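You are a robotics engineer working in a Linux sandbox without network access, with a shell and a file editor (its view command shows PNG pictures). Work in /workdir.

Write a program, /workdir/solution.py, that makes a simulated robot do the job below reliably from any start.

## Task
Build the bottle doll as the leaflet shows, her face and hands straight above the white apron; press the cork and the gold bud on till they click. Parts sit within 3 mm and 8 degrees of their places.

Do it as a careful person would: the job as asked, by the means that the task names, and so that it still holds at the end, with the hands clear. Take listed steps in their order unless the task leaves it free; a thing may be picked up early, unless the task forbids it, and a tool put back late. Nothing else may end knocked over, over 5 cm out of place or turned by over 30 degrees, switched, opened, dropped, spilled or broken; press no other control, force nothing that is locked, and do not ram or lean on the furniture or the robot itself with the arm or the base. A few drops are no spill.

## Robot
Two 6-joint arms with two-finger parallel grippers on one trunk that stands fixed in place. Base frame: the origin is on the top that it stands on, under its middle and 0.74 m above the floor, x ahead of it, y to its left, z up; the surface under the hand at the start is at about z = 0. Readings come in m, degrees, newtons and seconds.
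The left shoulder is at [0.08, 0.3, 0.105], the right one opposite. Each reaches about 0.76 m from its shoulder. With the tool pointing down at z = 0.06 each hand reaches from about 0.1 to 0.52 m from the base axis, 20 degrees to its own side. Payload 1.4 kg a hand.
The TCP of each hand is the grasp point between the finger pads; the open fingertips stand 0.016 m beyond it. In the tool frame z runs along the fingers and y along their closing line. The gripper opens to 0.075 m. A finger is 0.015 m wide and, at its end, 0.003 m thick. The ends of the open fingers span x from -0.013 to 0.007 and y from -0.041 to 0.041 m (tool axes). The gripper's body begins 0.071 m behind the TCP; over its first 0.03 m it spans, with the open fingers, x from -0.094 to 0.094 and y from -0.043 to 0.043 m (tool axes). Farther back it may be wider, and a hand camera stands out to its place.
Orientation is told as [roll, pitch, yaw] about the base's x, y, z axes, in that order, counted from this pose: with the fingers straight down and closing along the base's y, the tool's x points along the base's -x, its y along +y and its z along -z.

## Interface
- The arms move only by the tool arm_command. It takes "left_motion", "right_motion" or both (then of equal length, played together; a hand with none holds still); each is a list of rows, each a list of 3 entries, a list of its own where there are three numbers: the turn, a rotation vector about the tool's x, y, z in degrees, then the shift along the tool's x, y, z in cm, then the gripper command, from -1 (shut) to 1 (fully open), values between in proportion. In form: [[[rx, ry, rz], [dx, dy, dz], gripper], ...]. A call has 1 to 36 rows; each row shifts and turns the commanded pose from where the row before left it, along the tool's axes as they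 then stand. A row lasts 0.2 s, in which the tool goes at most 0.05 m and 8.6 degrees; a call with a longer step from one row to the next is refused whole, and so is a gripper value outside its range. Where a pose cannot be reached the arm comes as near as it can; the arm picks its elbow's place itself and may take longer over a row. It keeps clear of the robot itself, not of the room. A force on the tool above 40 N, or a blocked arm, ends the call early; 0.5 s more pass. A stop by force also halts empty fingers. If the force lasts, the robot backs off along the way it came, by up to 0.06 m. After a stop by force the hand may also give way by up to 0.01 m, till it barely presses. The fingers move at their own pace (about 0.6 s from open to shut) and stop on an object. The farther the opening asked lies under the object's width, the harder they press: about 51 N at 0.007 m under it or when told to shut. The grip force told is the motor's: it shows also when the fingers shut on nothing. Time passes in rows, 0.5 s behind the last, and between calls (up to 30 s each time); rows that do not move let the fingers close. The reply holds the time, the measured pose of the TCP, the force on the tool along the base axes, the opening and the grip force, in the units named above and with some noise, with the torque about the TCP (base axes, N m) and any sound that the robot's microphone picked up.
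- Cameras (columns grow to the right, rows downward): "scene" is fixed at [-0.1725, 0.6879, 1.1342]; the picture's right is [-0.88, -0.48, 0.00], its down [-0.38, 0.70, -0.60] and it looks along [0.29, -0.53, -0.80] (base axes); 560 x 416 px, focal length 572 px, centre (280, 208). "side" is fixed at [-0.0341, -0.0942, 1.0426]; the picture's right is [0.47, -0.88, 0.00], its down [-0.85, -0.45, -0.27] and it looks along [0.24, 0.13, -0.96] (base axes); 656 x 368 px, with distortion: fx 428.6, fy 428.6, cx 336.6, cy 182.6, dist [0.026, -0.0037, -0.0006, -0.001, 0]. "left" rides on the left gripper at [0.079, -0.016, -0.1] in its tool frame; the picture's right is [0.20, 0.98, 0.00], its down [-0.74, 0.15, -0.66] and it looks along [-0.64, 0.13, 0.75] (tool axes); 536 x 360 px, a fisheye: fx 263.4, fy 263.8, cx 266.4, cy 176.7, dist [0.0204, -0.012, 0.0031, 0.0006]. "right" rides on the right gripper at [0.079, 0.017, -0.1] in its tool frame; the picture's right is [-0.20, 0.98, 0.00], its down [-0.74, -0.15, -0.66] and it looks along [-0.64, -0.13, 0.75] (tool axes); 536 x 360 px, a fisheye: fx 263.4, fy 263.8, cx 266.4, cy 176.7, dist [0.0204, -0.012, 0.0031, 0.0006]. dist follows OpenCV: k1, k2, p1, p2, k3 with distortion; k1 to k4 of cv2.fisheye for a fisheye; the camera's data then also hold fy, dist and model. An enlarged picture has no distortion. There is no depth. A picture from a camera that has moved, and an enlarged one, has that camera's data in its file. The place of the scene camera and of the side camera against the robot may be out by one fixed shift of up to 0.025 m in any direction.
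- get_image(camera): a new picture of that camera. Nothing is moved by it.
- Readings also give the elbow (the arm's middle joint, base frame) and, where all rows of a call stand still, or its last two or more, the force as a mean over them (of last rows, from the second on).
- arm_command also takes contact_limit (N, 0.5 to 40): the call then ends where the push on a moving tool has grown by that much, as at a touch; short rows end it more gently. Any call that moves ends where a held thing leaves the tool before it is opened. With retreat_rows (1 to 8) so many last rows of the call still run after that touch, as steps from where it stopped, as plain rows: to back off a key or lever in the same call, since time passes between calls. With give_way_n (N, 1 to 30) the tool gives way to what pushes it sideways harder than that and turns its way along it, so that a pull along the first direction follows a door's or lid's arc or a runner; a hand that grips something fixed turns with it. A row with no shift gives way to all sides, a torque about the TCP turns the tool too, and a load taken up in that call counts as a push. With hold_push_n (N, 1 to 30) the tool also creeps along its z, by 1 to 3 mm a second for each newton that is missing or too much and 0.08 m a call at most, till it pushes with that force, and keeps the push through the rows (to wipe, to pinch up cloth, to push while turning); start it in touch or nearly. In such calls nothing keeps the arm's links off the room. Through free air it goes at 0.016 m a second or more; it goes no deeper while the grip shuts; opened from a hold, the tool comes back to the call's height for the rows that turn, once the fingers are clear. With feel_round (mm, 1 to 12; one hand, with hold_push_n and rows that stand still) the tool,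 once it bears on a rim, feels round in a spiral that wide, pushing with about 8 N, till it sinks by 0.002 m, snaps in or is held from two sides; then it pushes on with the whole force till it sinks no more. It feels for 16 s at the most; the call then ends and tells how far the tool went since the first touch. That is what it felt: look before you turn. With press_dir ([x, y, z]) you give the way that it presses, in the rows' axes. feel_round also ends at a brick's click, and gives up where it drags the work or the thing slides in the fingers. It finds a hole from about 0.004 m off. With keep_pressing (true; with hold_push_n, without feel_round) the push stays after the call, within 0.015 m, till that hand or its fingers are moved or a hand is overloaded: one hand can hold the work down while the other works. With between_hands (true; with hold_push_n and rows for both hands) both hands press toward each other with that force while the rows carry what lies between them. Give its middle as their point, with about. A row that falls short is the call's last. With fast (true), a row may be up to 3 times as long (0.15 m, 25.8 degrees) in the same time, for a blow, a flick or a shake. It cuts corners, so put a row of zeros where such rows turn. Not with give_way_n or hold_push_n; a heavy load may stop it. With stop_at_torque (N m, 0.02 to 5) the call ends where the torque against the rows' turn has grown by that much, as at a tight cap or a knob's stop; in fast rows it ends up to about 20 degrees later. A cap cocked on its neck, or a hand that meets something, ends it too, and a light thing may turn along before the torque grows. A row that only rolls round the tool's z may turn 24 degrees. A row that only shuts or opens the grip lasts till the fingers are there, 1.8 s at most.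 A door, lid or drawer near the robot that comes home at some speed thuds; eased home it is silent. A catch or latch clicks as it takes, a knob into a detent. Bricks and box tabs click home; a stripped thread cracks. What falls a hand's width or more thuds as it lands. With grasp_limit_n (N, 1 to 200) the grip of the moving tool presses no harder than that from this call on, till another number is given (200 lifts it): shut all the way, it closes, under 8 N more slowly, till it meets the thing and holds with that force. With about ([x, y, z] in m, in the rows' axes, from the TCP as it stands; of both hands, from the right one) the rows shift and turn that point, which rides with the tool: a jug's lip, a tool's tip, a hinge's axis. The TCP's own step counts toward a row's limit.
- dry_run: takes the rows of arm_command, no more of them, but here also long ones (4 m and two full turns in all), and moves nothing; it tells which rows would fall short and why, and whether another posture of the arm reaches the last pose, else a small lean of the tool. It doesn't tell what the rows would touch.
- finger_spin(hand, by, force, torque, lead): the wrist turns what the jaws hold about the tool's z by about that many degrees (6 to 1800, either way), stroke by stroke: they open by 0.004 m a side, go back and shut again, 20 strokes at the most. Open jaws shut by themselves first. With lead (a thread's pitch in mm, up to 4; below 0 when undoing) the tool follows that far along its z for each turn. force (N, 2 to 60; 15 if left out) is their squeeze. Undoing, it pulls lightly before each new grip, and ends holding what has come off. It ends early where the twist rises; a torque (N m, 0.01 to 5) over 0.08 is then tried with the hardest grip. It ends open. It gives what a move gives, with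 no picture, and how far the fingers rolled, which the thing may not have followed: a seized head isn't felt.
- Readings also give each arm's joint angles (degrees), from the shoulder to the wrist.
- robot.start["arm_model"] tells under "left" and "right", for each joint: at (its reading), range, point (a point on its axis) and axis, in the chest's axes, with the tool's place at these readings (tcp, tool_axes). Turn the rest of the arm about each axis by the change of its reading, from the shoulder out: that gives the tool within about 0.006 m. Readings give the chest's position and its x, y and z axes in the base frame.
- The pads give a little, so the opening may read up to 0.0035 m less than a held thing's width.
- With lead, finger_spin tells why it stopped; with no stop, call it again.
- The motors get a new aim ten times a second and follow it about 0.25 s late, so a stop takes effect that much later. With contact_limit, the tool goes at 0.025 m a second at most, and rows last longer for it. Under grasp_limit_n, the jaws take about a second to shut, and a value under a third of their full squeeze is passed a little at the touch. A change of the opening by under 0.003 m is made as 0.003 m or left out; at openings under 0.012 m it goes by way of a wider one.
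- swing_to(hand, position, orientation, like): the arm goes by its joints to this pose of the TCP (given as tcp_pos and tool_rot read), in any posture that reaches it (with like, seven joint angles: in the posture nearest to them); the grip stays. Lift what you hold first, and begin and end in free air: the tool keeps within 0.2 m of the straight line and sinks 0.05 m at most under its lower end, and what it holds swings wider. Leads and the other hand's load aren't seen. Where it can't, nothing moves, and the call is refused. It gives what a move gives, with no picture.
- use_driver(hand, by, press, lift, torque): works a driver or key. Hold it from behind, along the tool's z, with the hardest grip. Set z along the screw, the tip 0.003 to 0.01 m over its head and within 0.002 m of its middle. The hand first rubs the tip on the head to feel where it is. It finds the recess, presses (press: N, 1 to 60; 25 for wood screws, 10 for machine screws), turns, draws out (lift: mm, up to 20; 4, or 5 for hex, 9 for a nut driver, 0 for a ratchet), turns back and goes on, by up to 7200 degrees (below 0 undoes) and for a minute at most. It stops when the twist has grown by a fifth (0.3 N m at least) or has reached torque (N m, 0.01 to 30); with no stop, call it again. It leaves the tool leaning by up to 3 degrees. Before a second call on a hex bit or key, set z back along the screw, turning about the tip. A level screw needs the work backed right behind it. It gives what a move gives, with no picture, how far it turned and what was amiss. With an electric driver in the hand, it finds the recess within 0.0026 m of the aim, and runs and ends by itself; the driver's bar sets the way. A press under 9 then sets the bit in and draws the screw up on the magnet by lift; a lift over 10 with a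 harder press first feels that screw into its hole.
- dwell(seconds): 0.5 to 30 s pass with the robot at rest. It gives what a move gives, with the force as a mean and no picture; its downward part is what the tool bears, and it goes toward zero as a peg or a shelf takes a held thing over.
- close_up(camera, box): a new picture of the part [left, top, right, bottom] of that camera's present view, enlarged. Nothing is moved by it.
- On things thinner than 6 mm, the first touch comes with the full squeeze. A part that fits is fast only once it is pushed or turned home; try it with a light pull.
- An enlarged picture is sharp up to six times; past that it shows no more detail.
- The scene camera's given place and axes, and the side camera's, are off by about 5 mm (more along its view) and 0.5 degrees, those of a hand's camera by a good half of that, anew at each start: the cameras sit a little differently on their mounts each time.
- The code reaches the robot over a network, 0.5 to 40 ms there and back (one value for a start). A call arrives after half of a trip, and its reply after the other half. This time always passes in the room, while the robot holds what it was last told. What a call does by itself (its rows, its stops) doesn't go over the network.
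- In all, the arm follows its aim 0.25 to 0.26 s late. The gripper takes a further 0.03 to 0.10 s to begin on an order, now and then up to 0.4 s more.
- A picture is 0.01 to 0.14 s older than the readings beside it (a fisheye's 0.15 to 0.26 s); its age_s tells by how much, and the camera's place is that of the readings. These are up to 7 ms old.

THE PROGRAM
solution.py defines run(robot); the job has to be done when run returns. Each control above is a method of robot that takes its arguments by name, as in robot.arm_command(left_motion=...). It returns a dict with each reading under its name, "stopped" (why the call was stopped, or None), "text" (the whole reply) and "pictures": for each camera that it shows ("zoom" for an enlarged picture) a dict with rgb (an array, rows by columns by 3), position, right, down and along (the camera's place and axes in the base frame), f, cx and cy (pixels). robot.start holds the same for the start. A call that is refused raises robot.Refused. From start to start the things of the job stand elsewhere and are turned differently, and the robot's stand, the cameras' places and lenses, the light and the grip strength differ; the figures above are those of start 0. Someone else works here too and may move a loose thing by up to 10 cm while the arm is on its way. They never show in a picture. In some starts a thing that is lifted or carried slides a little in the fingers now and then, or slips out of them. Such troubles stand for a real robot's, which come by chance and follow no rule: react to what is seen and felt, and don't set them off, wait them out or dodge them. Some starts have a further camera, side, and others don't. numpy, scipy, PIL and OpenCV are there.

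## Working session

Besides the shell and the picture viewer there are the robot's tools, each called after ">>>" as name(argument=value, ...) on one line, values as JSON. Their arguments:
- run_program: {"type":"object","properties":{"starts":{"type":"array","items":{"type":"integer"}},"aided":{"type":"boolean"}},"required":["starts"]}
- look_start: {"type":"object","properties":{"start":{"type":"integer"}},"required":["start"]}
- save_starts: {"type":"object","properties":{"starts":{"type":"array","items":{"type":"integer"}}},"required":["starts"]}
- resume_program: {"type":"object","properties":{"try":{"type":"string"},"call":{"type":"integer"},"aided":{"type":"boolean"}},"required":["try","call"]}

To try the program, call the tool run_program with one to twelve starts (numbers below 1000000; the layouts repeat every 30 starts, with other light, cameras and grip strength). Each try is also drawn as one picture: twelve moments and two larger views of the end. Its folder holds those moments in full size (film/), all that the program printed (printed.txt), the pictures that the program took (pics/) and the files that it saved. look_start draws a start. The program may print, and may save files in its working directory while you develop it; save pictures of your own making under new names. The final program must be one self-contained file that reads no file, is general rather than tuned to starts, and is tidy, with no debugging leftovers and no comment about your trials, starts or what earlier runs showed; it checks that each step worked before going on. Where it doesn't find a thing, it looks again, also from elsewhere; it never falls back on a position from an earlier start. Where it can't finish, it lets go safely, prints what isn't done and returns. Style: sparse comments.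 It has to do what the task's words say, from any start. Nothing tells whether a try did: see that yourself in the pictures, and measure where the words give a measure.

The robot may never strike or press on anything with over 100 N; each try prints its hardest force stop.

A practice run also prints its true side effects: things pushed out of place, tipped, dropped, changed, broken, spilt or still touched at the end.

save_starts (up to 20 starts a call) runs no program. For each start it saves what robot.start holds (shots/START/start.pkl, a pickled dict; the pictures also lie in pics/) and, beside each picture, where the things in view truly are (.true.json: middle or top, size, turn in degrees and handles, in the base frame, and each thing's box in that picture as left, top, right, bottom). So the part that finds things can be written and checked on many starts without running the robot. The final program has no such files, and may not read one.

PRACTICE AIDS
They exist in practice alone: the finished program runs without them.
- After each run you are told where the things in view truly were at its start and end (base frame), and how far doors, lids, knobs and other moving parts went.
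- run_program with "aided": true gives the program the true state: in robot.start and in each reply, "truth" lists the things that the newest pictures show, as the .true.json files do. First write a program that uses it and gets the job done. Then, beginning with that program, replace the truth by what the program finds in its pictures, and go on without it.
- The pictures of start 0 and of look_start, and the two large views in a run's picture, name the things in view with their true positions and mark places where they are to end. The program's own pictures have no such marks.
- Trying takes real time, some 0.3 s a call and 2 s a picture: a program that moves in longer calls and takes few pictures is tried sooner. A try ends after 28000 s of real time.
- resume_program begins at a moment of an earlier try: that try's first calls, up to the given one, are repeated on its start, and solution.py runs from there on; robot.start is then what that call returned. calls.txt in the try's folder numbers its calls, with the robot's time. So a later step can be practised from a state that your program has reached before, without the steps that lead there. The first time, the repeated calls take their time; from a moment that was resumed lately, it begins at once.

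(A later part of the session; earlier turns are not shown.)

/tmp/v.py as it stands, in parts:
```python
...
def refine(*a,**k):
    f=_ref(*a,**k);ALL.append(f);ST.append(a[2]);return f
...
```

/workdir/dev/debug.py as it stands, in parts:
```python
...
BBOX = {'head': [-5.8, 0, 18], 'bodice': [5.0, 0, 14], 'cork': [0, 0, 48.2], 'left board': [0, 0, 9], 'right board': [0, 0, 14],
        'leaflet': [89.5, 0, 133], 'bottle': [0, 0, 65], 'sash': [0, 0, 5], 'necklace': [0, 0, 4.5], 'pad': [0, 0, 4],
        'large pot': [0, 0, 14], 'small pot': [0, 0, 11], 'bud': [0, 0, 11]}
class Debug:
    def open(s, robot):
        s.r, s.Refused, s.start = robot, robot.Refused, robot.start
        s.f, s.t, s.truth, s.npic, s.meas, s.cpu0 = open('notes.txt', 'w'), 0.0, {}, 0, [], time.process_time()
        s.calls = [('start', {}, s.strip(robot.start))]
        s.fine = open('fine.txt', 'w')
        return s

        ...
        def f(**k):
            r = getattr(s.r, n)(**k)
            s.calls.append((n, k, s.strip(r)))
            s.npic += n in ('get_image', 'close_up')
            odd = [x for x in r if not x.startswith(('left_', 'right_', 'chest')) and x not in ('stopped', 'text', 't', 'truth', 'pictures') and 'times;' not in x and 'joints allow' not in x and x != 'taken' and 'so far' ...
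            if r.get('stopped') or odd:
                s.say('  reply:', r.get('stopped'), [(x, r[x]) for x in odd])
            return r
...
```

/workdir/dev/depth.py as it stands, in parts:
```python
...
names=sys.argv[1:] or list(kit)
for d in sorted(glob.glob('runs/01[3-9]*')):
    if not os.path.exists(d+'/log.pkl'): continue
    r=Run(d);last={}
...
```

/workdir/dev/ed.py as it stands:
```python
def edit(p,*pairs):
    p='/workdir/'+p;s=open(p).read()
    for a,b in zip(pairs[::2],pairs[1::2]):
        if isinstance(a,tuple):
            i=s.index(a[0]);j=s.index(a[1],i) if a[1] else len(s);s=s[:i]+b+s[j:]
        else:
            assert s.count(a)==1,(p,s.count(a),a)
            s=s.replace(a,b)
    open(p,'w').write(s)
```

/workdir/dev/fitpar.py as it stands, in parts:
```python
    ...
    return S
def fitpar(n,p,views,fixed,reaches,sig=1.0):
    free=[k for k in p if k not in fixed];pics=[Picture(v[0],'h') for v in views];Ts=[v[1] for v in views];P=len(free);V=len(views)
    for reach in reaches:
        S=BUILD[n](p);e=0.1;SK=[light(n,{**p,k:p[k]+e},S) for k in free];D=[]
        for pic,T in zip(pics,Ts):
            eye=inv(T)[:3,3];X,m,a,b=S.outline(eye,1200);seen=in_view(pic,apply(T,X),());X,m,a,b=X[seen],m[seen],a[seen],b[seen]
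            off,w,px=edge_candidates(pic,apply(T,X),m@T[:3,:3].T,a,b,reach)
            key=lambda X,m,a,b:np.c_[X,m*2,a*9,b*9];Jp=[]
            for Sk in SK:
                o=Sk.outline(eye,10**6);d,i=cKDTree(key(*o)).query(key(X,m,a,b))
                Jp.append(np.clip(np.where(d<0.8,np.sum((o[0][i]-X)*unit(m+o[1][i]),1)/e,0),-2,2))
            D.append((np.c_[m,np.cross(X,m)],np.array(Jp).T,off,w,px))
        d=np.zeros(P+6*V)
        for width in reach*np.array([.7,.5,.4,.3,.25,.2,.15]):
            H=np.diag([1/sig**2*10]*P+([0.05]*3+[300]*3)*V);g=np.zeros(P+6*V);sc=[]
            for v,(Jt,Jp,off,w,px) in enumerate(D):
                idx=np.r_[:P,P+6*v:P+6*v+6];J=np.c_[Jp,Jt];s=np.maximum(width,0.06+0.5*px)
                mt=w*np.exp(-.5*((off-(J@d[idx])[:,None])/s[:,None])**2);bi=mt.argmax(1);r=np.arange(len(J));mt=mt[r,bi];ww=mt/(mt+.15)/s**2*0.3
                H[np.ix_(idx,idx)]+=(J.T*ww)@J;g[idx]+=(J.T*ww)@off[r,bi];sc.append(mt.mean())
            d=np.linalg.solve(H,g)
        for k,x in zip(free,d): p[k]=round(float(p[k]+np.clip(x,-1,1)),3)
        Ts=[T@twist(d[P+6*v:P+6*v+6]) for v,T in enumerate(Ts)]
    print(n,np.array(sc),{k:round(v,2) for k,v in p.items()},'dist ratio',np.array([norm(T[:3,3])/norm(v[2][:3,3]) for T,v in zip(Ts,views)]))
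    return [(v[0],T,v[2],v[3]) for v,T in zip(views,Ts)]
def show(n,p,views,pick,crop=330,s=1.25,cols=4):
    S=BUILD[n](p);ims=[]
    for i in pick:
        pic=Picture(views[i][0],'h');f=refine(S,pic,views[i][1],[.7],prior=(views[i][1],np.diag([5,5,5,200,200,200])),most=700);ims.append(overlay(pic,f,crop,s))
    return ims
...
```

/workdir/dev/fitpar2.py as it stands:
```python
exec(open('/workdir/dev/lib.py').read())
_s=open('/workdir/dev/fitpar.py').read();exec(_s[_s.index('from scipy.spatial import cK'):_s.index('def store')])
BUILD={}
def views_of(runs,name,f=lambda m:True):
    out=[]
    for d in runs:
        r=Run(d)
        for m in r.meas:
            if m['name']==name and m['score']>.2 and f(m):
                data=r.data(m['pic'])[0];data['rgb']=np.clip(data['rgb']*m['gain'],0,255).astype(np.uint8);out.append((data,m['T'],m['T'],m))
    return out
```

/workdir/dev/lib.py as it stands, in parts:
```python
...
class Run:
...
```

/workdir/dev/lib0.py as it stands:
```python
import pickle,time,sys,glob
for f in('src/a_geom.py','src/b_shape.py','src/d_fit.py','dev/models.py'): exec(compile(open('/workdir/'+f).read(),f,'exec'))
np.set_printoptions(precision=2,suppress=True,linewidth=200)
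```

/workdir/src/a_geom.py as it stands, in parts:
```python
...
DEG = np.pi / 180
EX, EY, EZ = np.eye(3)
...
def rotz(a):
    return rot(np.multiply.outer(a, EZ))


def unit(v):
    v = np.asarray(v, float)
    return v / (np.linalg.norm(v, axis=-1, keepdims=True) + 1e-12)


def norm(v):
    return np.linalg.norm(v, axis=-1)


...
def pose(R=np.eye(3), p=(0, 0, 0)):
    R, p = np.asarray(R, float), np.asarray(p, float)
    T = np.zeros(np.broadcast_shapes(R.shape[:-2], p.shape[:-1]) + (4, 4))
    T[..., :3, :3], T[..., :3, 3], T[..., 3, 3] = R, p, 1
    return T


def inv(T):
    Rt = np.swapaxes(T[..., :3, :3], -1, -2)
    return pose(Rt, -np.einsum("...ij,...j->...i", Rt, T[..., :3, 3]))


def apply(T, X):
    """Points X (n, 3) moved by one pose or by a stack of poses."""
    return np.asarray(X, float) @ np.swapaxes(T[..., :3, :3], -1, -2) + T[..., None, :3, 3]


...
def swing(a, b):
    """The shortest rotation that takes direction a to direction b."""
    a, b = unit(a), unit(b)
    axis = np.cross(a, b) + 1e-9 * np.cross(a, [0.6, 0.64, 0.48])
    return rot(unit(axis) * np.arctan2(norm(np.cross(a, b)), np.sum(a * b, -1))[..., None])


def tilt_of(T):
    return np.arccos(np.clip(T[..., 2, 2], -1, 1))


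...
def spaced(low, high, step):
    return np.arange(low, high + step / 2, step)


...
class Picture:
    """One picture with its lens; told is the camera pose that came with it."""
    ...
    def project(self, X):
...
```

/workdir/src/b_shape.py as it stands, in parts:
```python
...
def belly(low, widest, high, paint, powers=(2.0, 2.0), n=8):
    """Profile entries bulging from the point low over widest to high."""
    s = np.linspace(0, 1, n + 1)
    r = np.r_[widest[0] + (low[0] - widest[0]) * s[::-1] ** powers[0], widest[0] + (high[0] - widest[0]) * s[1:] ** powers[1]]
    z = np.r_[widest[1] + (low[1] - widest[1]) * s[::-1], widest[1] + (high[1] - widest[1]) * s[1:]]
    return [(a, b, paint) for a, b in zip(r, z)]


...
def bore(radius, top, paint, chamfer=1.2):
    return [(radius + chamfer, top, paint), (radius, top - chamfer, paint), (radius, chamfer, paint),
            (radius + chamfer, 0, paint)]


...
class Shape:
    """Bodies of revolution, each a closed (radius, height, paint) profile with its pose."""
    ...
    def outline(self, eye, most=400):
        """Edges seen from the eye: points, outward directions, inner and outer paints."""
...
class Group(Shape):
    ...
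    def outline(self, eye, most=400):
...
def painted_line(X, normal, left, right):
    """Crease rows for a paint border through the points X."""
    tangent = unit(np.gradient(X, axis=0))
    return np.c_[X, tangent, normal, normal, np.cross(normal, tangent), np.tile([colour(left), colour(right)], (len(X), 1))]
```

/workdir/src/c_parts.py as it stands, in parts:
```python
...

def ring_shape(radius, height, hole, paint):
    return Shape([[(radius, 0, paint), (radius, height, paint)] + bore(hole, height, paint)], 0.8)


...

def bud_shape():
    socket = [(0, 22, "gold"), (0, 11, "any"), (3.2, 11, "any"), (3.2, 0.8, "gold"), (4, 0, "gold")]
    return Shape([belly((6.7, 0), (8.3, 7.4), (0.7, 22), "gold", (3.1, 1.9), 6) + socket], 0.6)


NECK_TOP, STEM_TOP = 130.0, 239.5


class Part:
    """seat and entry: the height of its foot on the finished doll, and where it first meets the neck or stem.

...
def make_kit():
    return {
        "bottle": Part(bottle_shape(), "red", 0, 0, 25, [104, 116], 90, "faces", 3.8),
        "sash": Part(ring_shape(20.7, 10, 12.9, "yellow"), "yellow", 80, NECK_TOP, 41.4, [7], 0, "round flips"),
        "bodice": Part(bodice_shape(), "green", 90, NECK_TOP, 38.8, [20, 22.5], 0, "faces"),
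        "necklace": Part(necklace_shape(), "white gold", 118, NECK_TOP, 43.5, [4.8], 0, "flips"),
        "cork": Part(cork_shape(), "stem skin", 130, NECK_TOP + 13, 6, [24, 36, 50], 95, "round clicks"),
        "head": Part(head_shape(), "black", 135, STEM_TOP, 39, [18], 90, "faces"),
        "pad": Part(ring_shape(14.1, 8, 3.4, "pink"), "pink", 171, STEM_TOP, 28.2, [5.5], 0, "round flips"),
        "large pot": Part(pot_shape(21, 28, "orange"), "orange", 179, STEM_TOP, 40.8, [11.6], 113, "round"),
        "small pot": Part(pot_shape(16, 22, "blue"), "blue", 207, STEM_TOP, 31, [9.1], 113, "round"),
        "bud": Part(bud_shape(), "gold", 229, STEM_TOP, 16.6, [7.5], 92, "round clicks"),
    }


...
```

View /tmp/b.png

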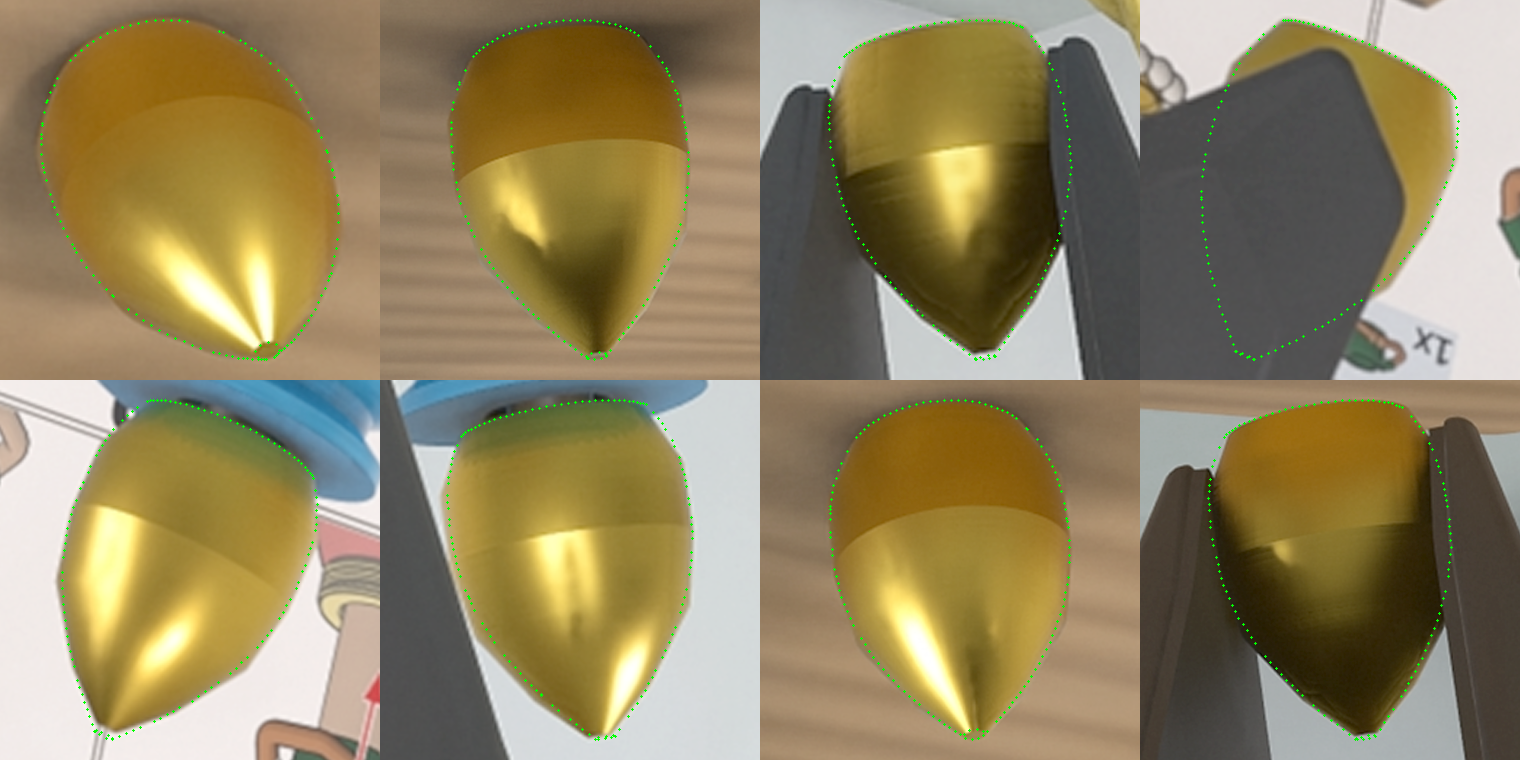

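```bash
cd /workdir && cat > /tmp/fb.py <<'EOF'
exec(open('/workdir/dev/fitpar2.py').read())
n='bud'
def build(p):
    t=np.linspace(0,2*np.pi,60,endpoint=False);e=np.c_[np.cos(t),np.sin(t),0*t]
    seam=painted_line(p['r2']*e+p['z2']*EZ,e,'gold','gold')
    wall=[(p['r0'],0),(p['r1'],p['z1']),(p['r2'],p['z2']),(p['r3'],p['z3']),(p['r4'],p['z4']),(p['rt'],22),(0,22)]
    socket = [(0, 9, "any"), (3.2, 9, "any"), (3.2, 0.8, "gold"), (4, 0, "gold")]
    return Shape([[(r,z,'gold') for r,z in wall]+socket],0.6,lines=[seam])
BUILD[n]=build
p=dict(r0=6.5,r1=8.2,z1=3.3,r2=8.3,z2=8.5,r3=7.3,z3=12.6,r4=3.8,z4=18.2,rt=.6)
def good(m):
    t=m['truth'];T=m['camera']@m['T']
    return t is not None and m['count']>85 and norm(apply(T,[BBOX[n]])[0]-1000*np.array(t['centre']))<9 and t['tilt']<3
V=views_of([d for d in sorted(glob.glob('runs/01[3-9]*')) if os.path.exists(d+'/log.pkl')],n,good)
W=[]
for d,T,_,m in V:
    Wd=m['camera']@T;c=apply(Wd,[[0,0,11]])[0];Wd=pose(swing(Wd[:3,2],EZ)@Wd[:3,:3],c-11*EZ);T=inv(m['camera'])@Wd
    W.append((d,T,T,m))
V=W[:60];print(len(V))
import builtins
src=open('/workdir/dev/fitpar.py').read();src=src[src.index('def fitpar'):src.index('def show')].replace('[300]*3','[30000]*3');exec(src)
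V=fitpar(n,p,V,[],[1.2,1,.8,.8,.6,.6,.5,.5],1.0)
S=build(p);ims=[];size=380
for v in [V[i] for i in np.linspace(0,len(V)-1,8).astype(int)]:
    pic=Picture(v[0],'h');T=v[1];uv=pic.project(apply(T,S.outline(inv(T)[:3,3],700)[0]))+.5
    c=(uv.min(0)+uv.max(0))/2;hh=(uv.max(0)-uv.min(0)).max()*.56;s=size/2/hh
    im=cv2.warpAffine(pic.rgb[...,::-1],np.array([[s,0,size/2-s*(c[0]-.5)-.5],[0,s,size/2-s*(c[1]-.5)-.5]]),(size,size),flags=cv2.INTER_CUBIC)
    for u in (uv-c)*s+size/2: cv2.circle(im,(int(u[0]),int(u[1])),1,(0,255,0),-1)
    ims.append(im)
cv2.imwrite('/tmp/b.png',np.vstack([np.hstack(ims[:4]),np.hstack(ims[4:])]))
EOF
sed -n 215,300p src/b_shape.py; time python3 /tmp/fb.py
```

```text
        edges, share = [], 1.5 * most / sum(shape.radius for shape, _, _ in self.members)
        for shape, T, back in self.members:
            X, m, inner, outer = shape.outline(apply(back, [eye])[0], int(share * shape.radius) + 1)
            edges.append((apply(T, X), m @ T[:3, :3].T, inner, outer))
        X, m, inner, outer = map(np.concatenate, zip(*edges))
        keep = ~self.blocks(eye, X)
        return X[keep], m[keep], inner[keep], outer[keep]


class Solid:
    """Convex blocks, each given by its corners; the edges of the first so many are used in fitting."""

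    def __init__(self, blocks, paint, edged=None, step=1.5, padding=None):
        self.padding = np.array(padding or [0] * len(blocks), float)[:len(blocks)]
        hulls = [ConvexHull(corners) for corners in blocks]
        self.planes = [np.unique(h.equations.round(5), axis=0) for h in hulls]
        self.V = np.vstack([h.points[h.vertices] for h in hulls])
        self.V_padding = np.repeat(self.padding, [len(h.vertices) for h in hulls])
        self.middle = (self.V.min(0) + self.V.max(0)) / 2
        self.radius, self.paint = norm(self.V - self.middle).max(), colour(paint)
        creases = [np.zeros((0, 17))]
        for h in hulls[:edged]:
            for i, k in zip(*np.nonzero(h.neighbors > np.arange(len(h.neighbors))[:, None])):
                na, nb = h.equations[i, :3], h.equations[h.neighbors[i, k], :3]
                a, b = h.points[np.delete(h.simplices[i], k)]
                if na @ nb < 0.999:
                    into = unit(np.cross(na, b - a))
                    into *= np.sign(into @ (h.points[h.simplices[i, k]] - a))
                    X = np.linspace(a, b, int(norm(b - a) / step) + 3)[1:-1]
                    creases.append(np.c_[X, np.tile(np.r_[unit(b - a), na, nb, into, self.paint, self.paint], (len(X), 1))])
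        self.creases = np.vstack(creases)

    def distance(self, X):
        return np.min([(X @ p[:, :3].T + p[:, 3]).max(-1) - extra for p, extra in zip(self.planes, self.padding)], 0)

    def blocks(self, eye, X, slack=-0.5):
        hit = np.zeros(len(X), bool)
        for p in self.planes:
            start, end = X @ p[:, :3].T + p[:, 3] - slack, p[:, :3] @ eye + p[:, 3] - slack
            cross = start / np.where(np.abs(start - end) < 1e-9, 1e-9, start - end)
            enter, leave = np.where(start > 0, cross, 0).max(1), np.where(end > 0, cross, 1).min(1)
            hit |= (enter < leave) & ~((start > 0) & (end > 0)).any(1)
        return hit

    def outline(self, eye, most=400):
        X, m, inner, outer = facing_creases(self.creases, eye)
        keep = np.flatnonzero((outer == ANY) & ~self.blocks(eye, eye + 3 * (X + 0.4 * m - eye), 0))
        keep = keep[shuffled(len(keep))[:most]]
        return X[keep], m[keep], inner[keep], outer[keep]


class Slab(Solid):
    """One block, fitted by all its edges; only its top has a known colour."""

    def outline(self, eye, most=400):
        creases = self.creases[::1 + len(self.creases) // (2 * most)].copy()
        creases[:, 15:] = np.where(creases[:, [8, 11]] > 0.9, self.paint, ANY)
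        return facing_creases(creases, eye)


def box(x, y, z):
    return np.stack(grid(x, y, z), -1)


def facing_creases(creases, eye):
    """Creases are rows of point, tangent, both faces' normals, the way into the first face, both paints."""
    X, tangent, na, nb, into = (creases[:, k:k + 3] for k in range(0, 15, 3))
    ray = unit(X - eye)
    a, b = np.sum(na * ray, -1) < -0.08, np.sum(nb * ray, -1) < -0.08
    pa, pb = creases[:, 15].astype(int), creases[:, 16].astype(int)
    m = unit(np.cross(ray, tangent))
    into_b = np.cross(nb, tangent) * -np.sign(np.sum(np.cross(na, tangent) * into, -1))[:, None]
    m *= -np.sign(np.sum(m * np.where(a[:, None], into, into_b), -1))[:, None]
    seen = (a | b) & (np.abs(np.sum(ray * tangent, -1)) < 0.97)
    return X[seen], m[seen], np.where(a, pa, pb)[seen], np.where(a & b, pb, ANY)[seen]


def painted_line(X, normal, left, right):
    """Crease rows for a paint border through the points X."""
    tangent = unit(np.gradient(X, axis=0))
    return np.c_[X, tangent, normal, normal, np.cross(normal, tangent), np.tile([colour(left), colour(right)], (len(X), 1))]
60
bud [0.45 0.49 0.41 0.43 0.45 0.41 0.37 0.44 0.18 0.26 0.25 0.21 0.15 0.14 0.45 0.41 0.4  0.16 0.23 0.25 0.25 0.24 0.22 0.18 0.21 0.17 0.21 0.17 0.42 0.41 0.38 0.2  0.22 0.14 0.21 0.19 0.17 0.48 0.4
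 0.38 0.17 0.16 0.18 0.17 0.15 0.43 0.41 0.39 0.16 0.22 0.44 0.42 0.39 0.2  0.21 0.16 0.12 0.47 0.41 0.38] {'r0': 6.35, 'r1': 7.98, 'z1': 3.01, 'r2': 8.36, 'z2': 8.79, 'r3': 7.51, 'z3': 13.01, 'r4': 4.14, 'z4': 18.26, 'rt': 0.19} dist ratio [1.   1.01 1.01 1.02 1.01 1.02 1.02 0.99 1.   1.01 1.   0.98 0.98 1.01 1.01 1.01 1.01 0.98 1.01 1.01 1.   0.99 0.99 1.04 1.   1.03 1.01 1.01 1.02 1.01 1.01 0.99 1.01 1.03 0.99 1.   0.99 1.01 1.
 1.   0.99 0.99 1.   1.04 1.04 1.01 1.01 1.01 0.98 0.99 1.01 1.01 1.01 0.99 0.99 1.01 1.06 1.01 1.01 1.01]
real	0m33.658s
user	0m32.469s
sys	0m1.208s
```

View /tmp/b.png

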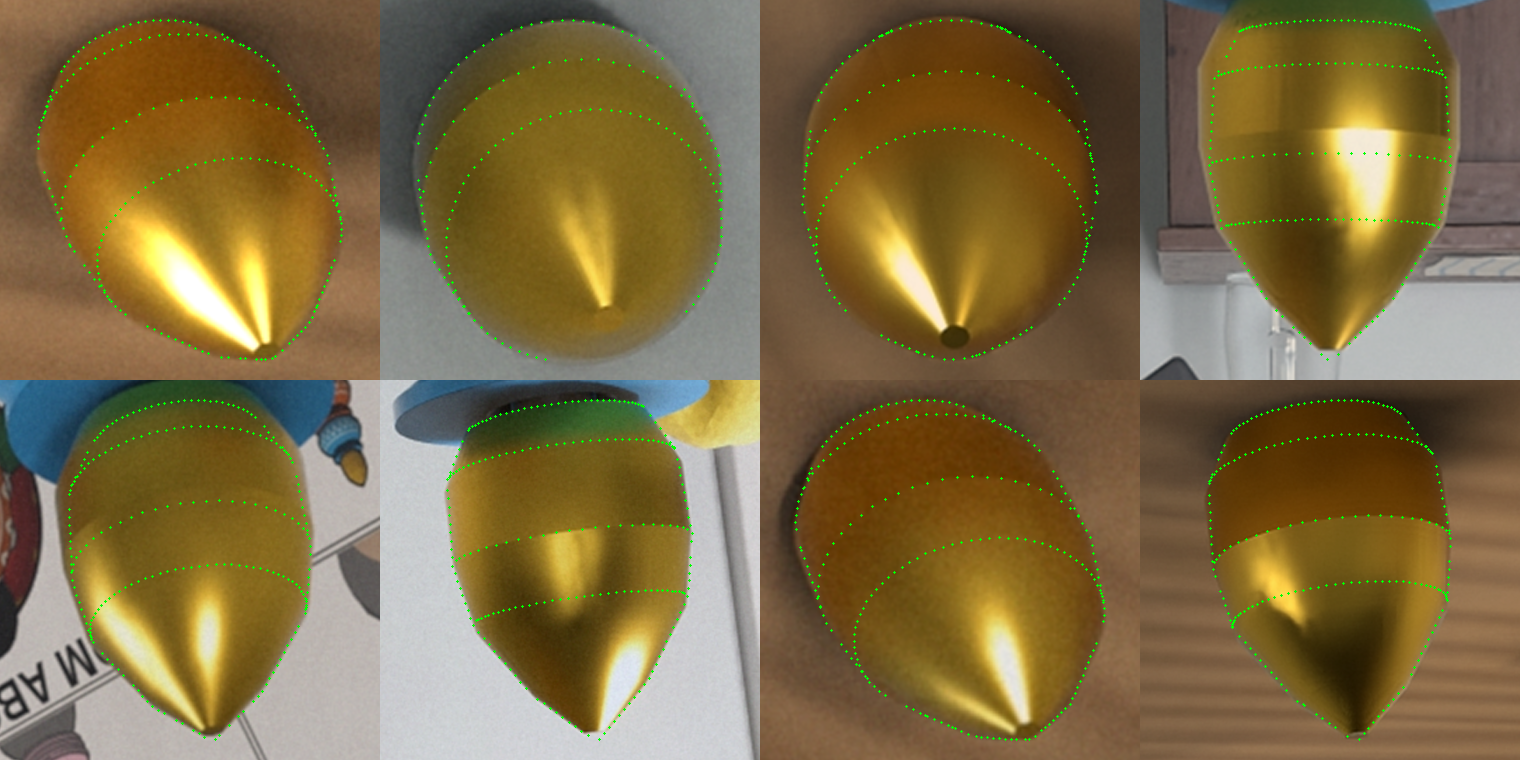

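```bash
cd /workdir && python3 - <<'EOF'
s=open('/tmp/fb.py').read()
s=s.replace("return Shape([[(r,z,'gold') for r,z in wall]+socket],0.6,lines=[seam])","""W=np.array(wall[:-1],float);wall=[W[0]]+[x for a,b,c in zip(W,W[1:],W[2:]) for x in (b+.15*(a-b),b+.15*(c-b))]+[W[-1],(0,22)]
    return Shape([[(r,z,'gold') for r,z in wall]+socket],0.6,lines=[seam])""")
s=s.replace("p=dict(r0=6.5,r1=8.2,z1=3.3,r2=8.3,z2=8.5,r3=7.3,z3=12.6,r4=3.8,z4=18.2,rt=.6)","p=dict(r0=6.3,r1=8.2,z1=3.8,r2=8.35,z2=9,r3=7.3,z3=14,r4=3.6,z4=19,rt=.8);S0=build(p)")
s=s.replace("    W.append((d,T,T,m))","""    pic=Picture(d,'h');f=max((refine(S0,pic,T@pose(p=[0,0,dz]),[2,1.4,1,.8],prior=(T,np.diag([.1,.1,.1,200,200,200]))) for dz in (0,2)),key=lambda f:f.score)
    if f.score>.42: W.append((d,f.T,f.T,m))""")
s=s.replace("V=fitpar(n,p,V,[],","V=fitpar(n,p,V,['rt'],")
open('/tmp/fb.py','w').write(s)
EOF
time python3 /tmp/fb.py
```

```text
38
bud [0.57 0.65 0.53 0.57 0.57 0.6  0.58 0.5  0.6  0.51 0.5  0.52 0.55 0.58 0.61 0.57 0.58 0.56 0.58 0.57 0.58 0.55 0.58 0.6  0.59 0.59 0.52 0.46 0.39 0.43 0.42 0.62 0.61 0.55 0.56 0.63 0.56 0.54] {'r0': 6.5, 'r1': 8.47, 'z1': 3.75, 'r2': 8.51, 'z2': 8.97, 'r3': 7.59, 'z3': 13.73, 'r4': 4.0, 'z4': 18.9, 'rt': 0.8} dist ratio [1.01 1.02 1.02 1.02 1.01 1.01 1.01 1.02 1.01 1.02 1.02 1.02 1.02 1.02 1.02 1.01 1.01 1.02 1.01 1.02 1.02 1.01 1.02 1.02 1.01 1.01 1.02 1.01 1.02 1.02 1.01 1.02 1.02 1.02 1.02 1.02 1.01 1.02]
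real	0m32.795s
user	0m31.589s
sys	0m1.423s
```

View /tmp/b.png

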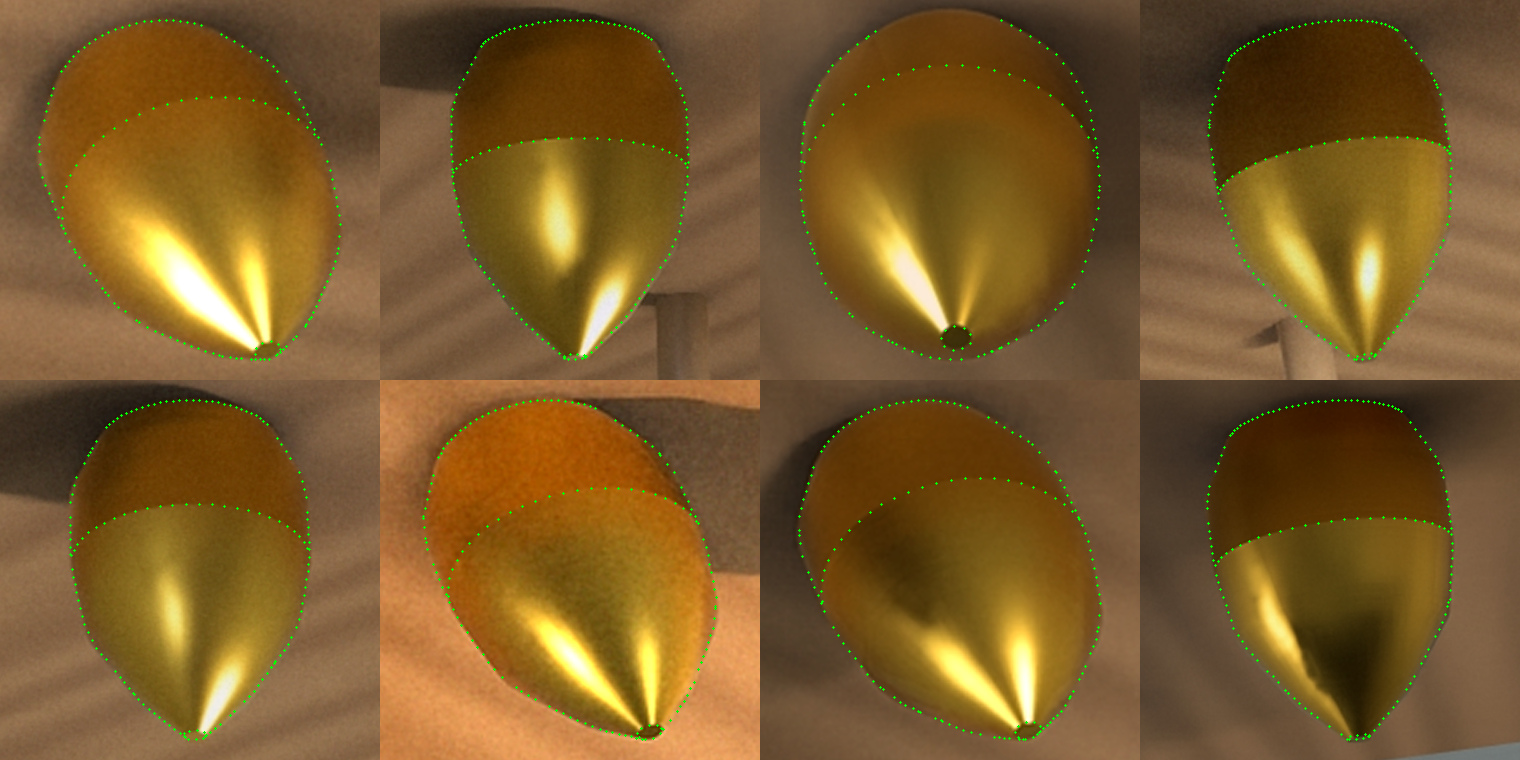

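```bash
cd /workdir && python3 - <<'EOF'
exec(open('/workdir/dev/ed.py').read())
edit('src/c_parts.py',('def bud_shape','NECK_TOP, STEM_TOP'),'''def bud_shape():
    corners = np.array([(6.5, 0), (8.47, 3.75), (8.51, 9), (7.6, 13.73), (4, 18.9), (0.8, 22)])
    rounded = [b + 0.15 * (end - b) for a, b, c in zip(corners, corners[1:], corners[2:]) for end in (a, c)]
    wall = [(r, z, "gold") for r, z in [corners[0], *rounded, corners[-1], (0, 22)]]
    socket = [(0, 9, "any"), (3.2, 9, "any"), (3.2, 0.8, "gold"), (4, 0, "gold")]
    around = rotz(spaced(0, 354, 6) * DEG) @ EX
    return Shape([wall + socket], 0.6, lines=[painted_line(8.5 * around + 9 * EZ, around, "gold", "gold")])


''',
'''def ring_shape(radius, height, hole, paint):
    return Shape([[(radius, 0, paint), (radius, height, paint)] + bore(hole, height, paint)], 0.8)
''','''def ring_shape(core, radius, height, hole, paint):
    return Shape([belly((core, 0), (radius, height / 2), (core, height), paint, (3, 3), 4) + bore(hole, height, paint)], 0.8)
''',
'ring_shape(20.7, 10','ring_shape(20.7, 20.7, 10','ring_shape(14.1, 8','ring_shape(13.5, 14.1, 8','"gold", 229, STEM_TOP, 16.6, [7.5]','"gold", 230.5, STEM_TOP, 17, [6.5]')
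EOF
python3 dev/depth.py pad bud sash
cat > /tmp/tb.py <<'EOF'
exec(open('/workdir/dev/lib.py').read())
kit=make_kit();n=sys.argv[1];out=[]
for d in sorted(glob.glob('runs/01[4-9]*')):
    if not os.path.exists(d+'/log.pkl'): continue
    r=Run(d)
    for m in r.meas:
        if m['name']!=n or not m['seen'] or m['truth'] is None or m['truth']['tilt'] or m['parent'] not in('table',None): continue
        pic=r.pic(m['pic']);pic.gain=m['gain'];Wd=m['camera']@m['T'];c=apply(Wd,[kit[n].centre])[0]
        if c[2]>40: continue
        T=inv(m['camera'])@pose(swing(Wd[:3,2],EZ)@Wd[:3,:3],c-kit[n].centre)
        f=refine(kit[n].shape,pic,T,[2,1.4,1,.9,.9]);W=m['camera']@f.T;c=apply(W,[kit[n].centre])[0]
        out.append((tilt_of(W)/DEG,(c-1000*np.array(m['truth']['centre']))@unit(c-m['camera'][:3,3]),f.score,m['score']))
np.set_printoptions(precision=1);out=np.array(out);print(n,'tilt',out[:,0],'\nalong',out[:,1],out[:,1].mean(),'\nscore',out[:,2:].mean(0).round(2).tolist())
EOF
python3 /tmp/tb.py bud; python3 /tmp/tb.py pad;  python3 /tmp/tb.py sash
```

```text
sash dist 136 along [-1.1 -1.4 -1.3 -0.4 -0.1 -0.8 -0.4 -1.3 -1.7  0.1 -0.8  0.2 -1.  -1.2 -0.8] mean -0.79 sd 0.55 across 0.9 dtilt [-0.4 -0.1 -0.8 -0.6 -0.1 -0.7 -0.6 -0.5  0.2 -0.5 -1.1 -0.3 -0.6 -0.7 -0.8] sc 0.51
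pad dist 135 along [ 2.2  4.1  2.3  2.6  0.8  1.1  1.2  2.4 -0.1  1.5  3.   1.8] mean 1.90 sd 1.06 across 0.8 dtilt [   0.6   -1.1   -0.4   -0.1 -178.8    0.8   -0.1    0.3   -0.6   -0.6    0.2   -0.5] sc 0.59
bud dist 139 along [ 1.5  1.1  1.2 -1.6  0.5  0.4 -0.1  0.5  0.8  1. ] mean 0.54 sd 0.84 across 0.9 dtilt [-1.1 -0.5 -0.5  6.  -0.3 -0.6 -0.7 -0.4  0.1  0. ] sc 0.60
bud tilt [0.8 1.2 0.2 0.6 0.6 0.2 0.8 0.2 0.5 0.5 0.6 0.6 0.5 0.3 0.3 0.6 0.2 0.6 0.6 0.3 0.2 1.1 0.3 0.4 1.  0.4 0.4 0.4 0.4 0.5 0.9 1.7 1.2 0.3 0.4 0.5 0.5 0.5 0.5 0.5] 
along [ 2.2  0.4  0.3 -1.2  0.8  0.6 12.5  0.  -0.1 -0.4 -1.  -0.7 -0.3  0.7  0.7  1.7  1.   0.7 -0.4  1.5  0.9  2.1  1.3  1.4  2.3  2.1  0.7  0.9  0.9  0.6 -0.5 -0.9 -1.5  0.5 -0.6  0.6  0.4 -1.4 -0.4
 -1.1] 0.6840129405209054 
score [0.58, 0.52]
pad tilt [2.2 0.7 1.1 0.7 2.5 0.9 0.8 3.8 1.5 1.  3.2 1.4 1.2 3.7 1.3 0.1 3.8 1.1 0.7 1.  0.8 0.5 2.5 3.5 0.3 0.5] 
along [-7.5 -1.  -3.5 -2.2 -6.2  0.2  3.2 -5.4 -3.5 -0.9 -5.4 -4.  -3.5 -4.2 -1.3  0.2 -6.6 -4.5 -3.2 -6.  -1.9 -0.4 -7.  -6.6  1.5  0.9] -3.0283356991774086 
score [0.57, 0.48]
sash tilt [2.  1.6 1.6 1.7 0.9 0.6 2.  3.1 2.3 1.4 1.2 1.7 1.  1.1 1.7 0.8 0.8 1.4 0.9 0.7 1.7 0.9 0.4 1.8 1.4 1.1 1.5 1.3 1.  1.9 1.1 0.8 2.  1.1 1.  1.9 1.2 0.8] 
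along [-2.6 -0.3 -0.4 -1.8 -0.3 -0.1 -2.8 -1.7 -2.3 -0.6 -0.2 -3.6 -2.4 -2.6 -2.   0.2  0.  -1.8 -1.6 -1.6 -2.2 -1.2 -1.4 -2.9 -0.5 -0.4 -2.7 -1.4 -1.1 -1.7  1.2  1.2 -1.6  0.3  0.2 -3.6 -2.3 -2.1] -1.334487398580097 
score [0.53, 0.51]
```

```bash
cd /workdir && for p in "13.2, 14.45" "13.1, 14.3" "13.0, 14.5"; do sed -i -E "s/ring_shape\([0-9.]+, [0-9.]+, 8,/ring_shape($p, 8,/" src/c_parts.py; echo $p; python3 dev/depth.py pad & python3 /tmp/tb.py pad; wait; done
```

```text
13.2, 14.45
pad tilt [1.2 0.7 0.8 0.4 0.6 0.4 1.1 2.4 0.5 0.3 1.4 0.9 0.8 0.8 0.3 0.5 1.6 0.2 0.6 2.4 0.5 0.6 1.3 1.6 0.3 0.3] 
along [-6.6 -1.  -3.6 -3.1 -4.4 -0.4  1.8 -4.2 -3.1 -0.9 -5.3 -4.2 -3.6 -1.6 -1.2 -0.7 -5.6 -3.8 -2.6 -4.1 -1.9 -1.1 -4.5 -5.8 -1.2 -2.2] -2.883766537926696 
score [0.53, 0.48]
pad dist 134 along [ 0.8  4.1  1.   1.   0.  -0.7 -0.1  1.4 -0.6  0.8  1.9  1.4] mean 0.92 sd 1.25 across 0.8 dtilt [   0.8   -1.2   -0.5   -0.1 -178.5    0.9    0.     0.3   -0.5   -0.4    0.2   -0.5] sc 0.58
13.1, 14.3
pad tilt [1.1 0.7 0.8 0.5 0.5 0.6 1.2 2.6 0.5 0.4 1.3 0.8 0.7 0.9 0.3 0.5 0.7 0.2 0.4 2.2 0.5 0.5 1.1 1.7 0.2 0.3] 
along [-8.3 -2.5 -4.9 -4.2 -6.  -2.1  0.8 -6.2 -4.3 -2.2 -6.9 -5.4 -4.6 -3.3 -2.4 -1.9 -6.8 -4.7 -4.1 -6.  -2.9 -1.8 -6.2 -7.6 -2.4 -3.1] -4.225733358714292 
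score [0.54, 0.48]
pad dist 133 along [-0.8  3.8  0.7  0.3 -0.7 -1.5 -1.1  0.8 -1.1  0.4  1.3  1.2] mean 0.27 sd 1.41 across 0.8 dtilt [   0.3   -1.2   -0.5   -0.2 -178.5    0.9   -0.     0.4   -0.4   -0.4    0.2   -0.6] sc 0.58
13.0, 14.5
pad tilt [2.8 0.7 0.9 0.4 1.6 0.4 1.2 1.1 0.3 0.3 1.3 0.8 0.7 0.5 0.1 0.8 0.4 0.1 0.7 3.7 0.3 0.6 1.4 1.1 0.2 0.4] 
along [-6.5 -3.5 -4.1 -3.8 -4.8 -1.9  0.4 -4.  -4.7 -2.5 -4.4 -5.2 -4.7 -2.3 -2.8 -1.6 -5.  -5.1 -4.1 -3.7 -3.3 -2.5 -4.3 -5.1 -2.9 -3.3] -3.6754797705408446 
score [0.51, 0.48]
pad dist 133 along [-1.7  4.3  0.4 -0.  -0.8 -1.8 -0.7  0.7 -1.1  0.5  1.3  0.9] mean 0.17 sd 1.58 across 0.8 dtilt [  -0.    -1.    -0.6   -0.1 -178.3    1.1    0.2    0.4   -0.4   -0.5    0.2   -0.6] sc 0.57
```

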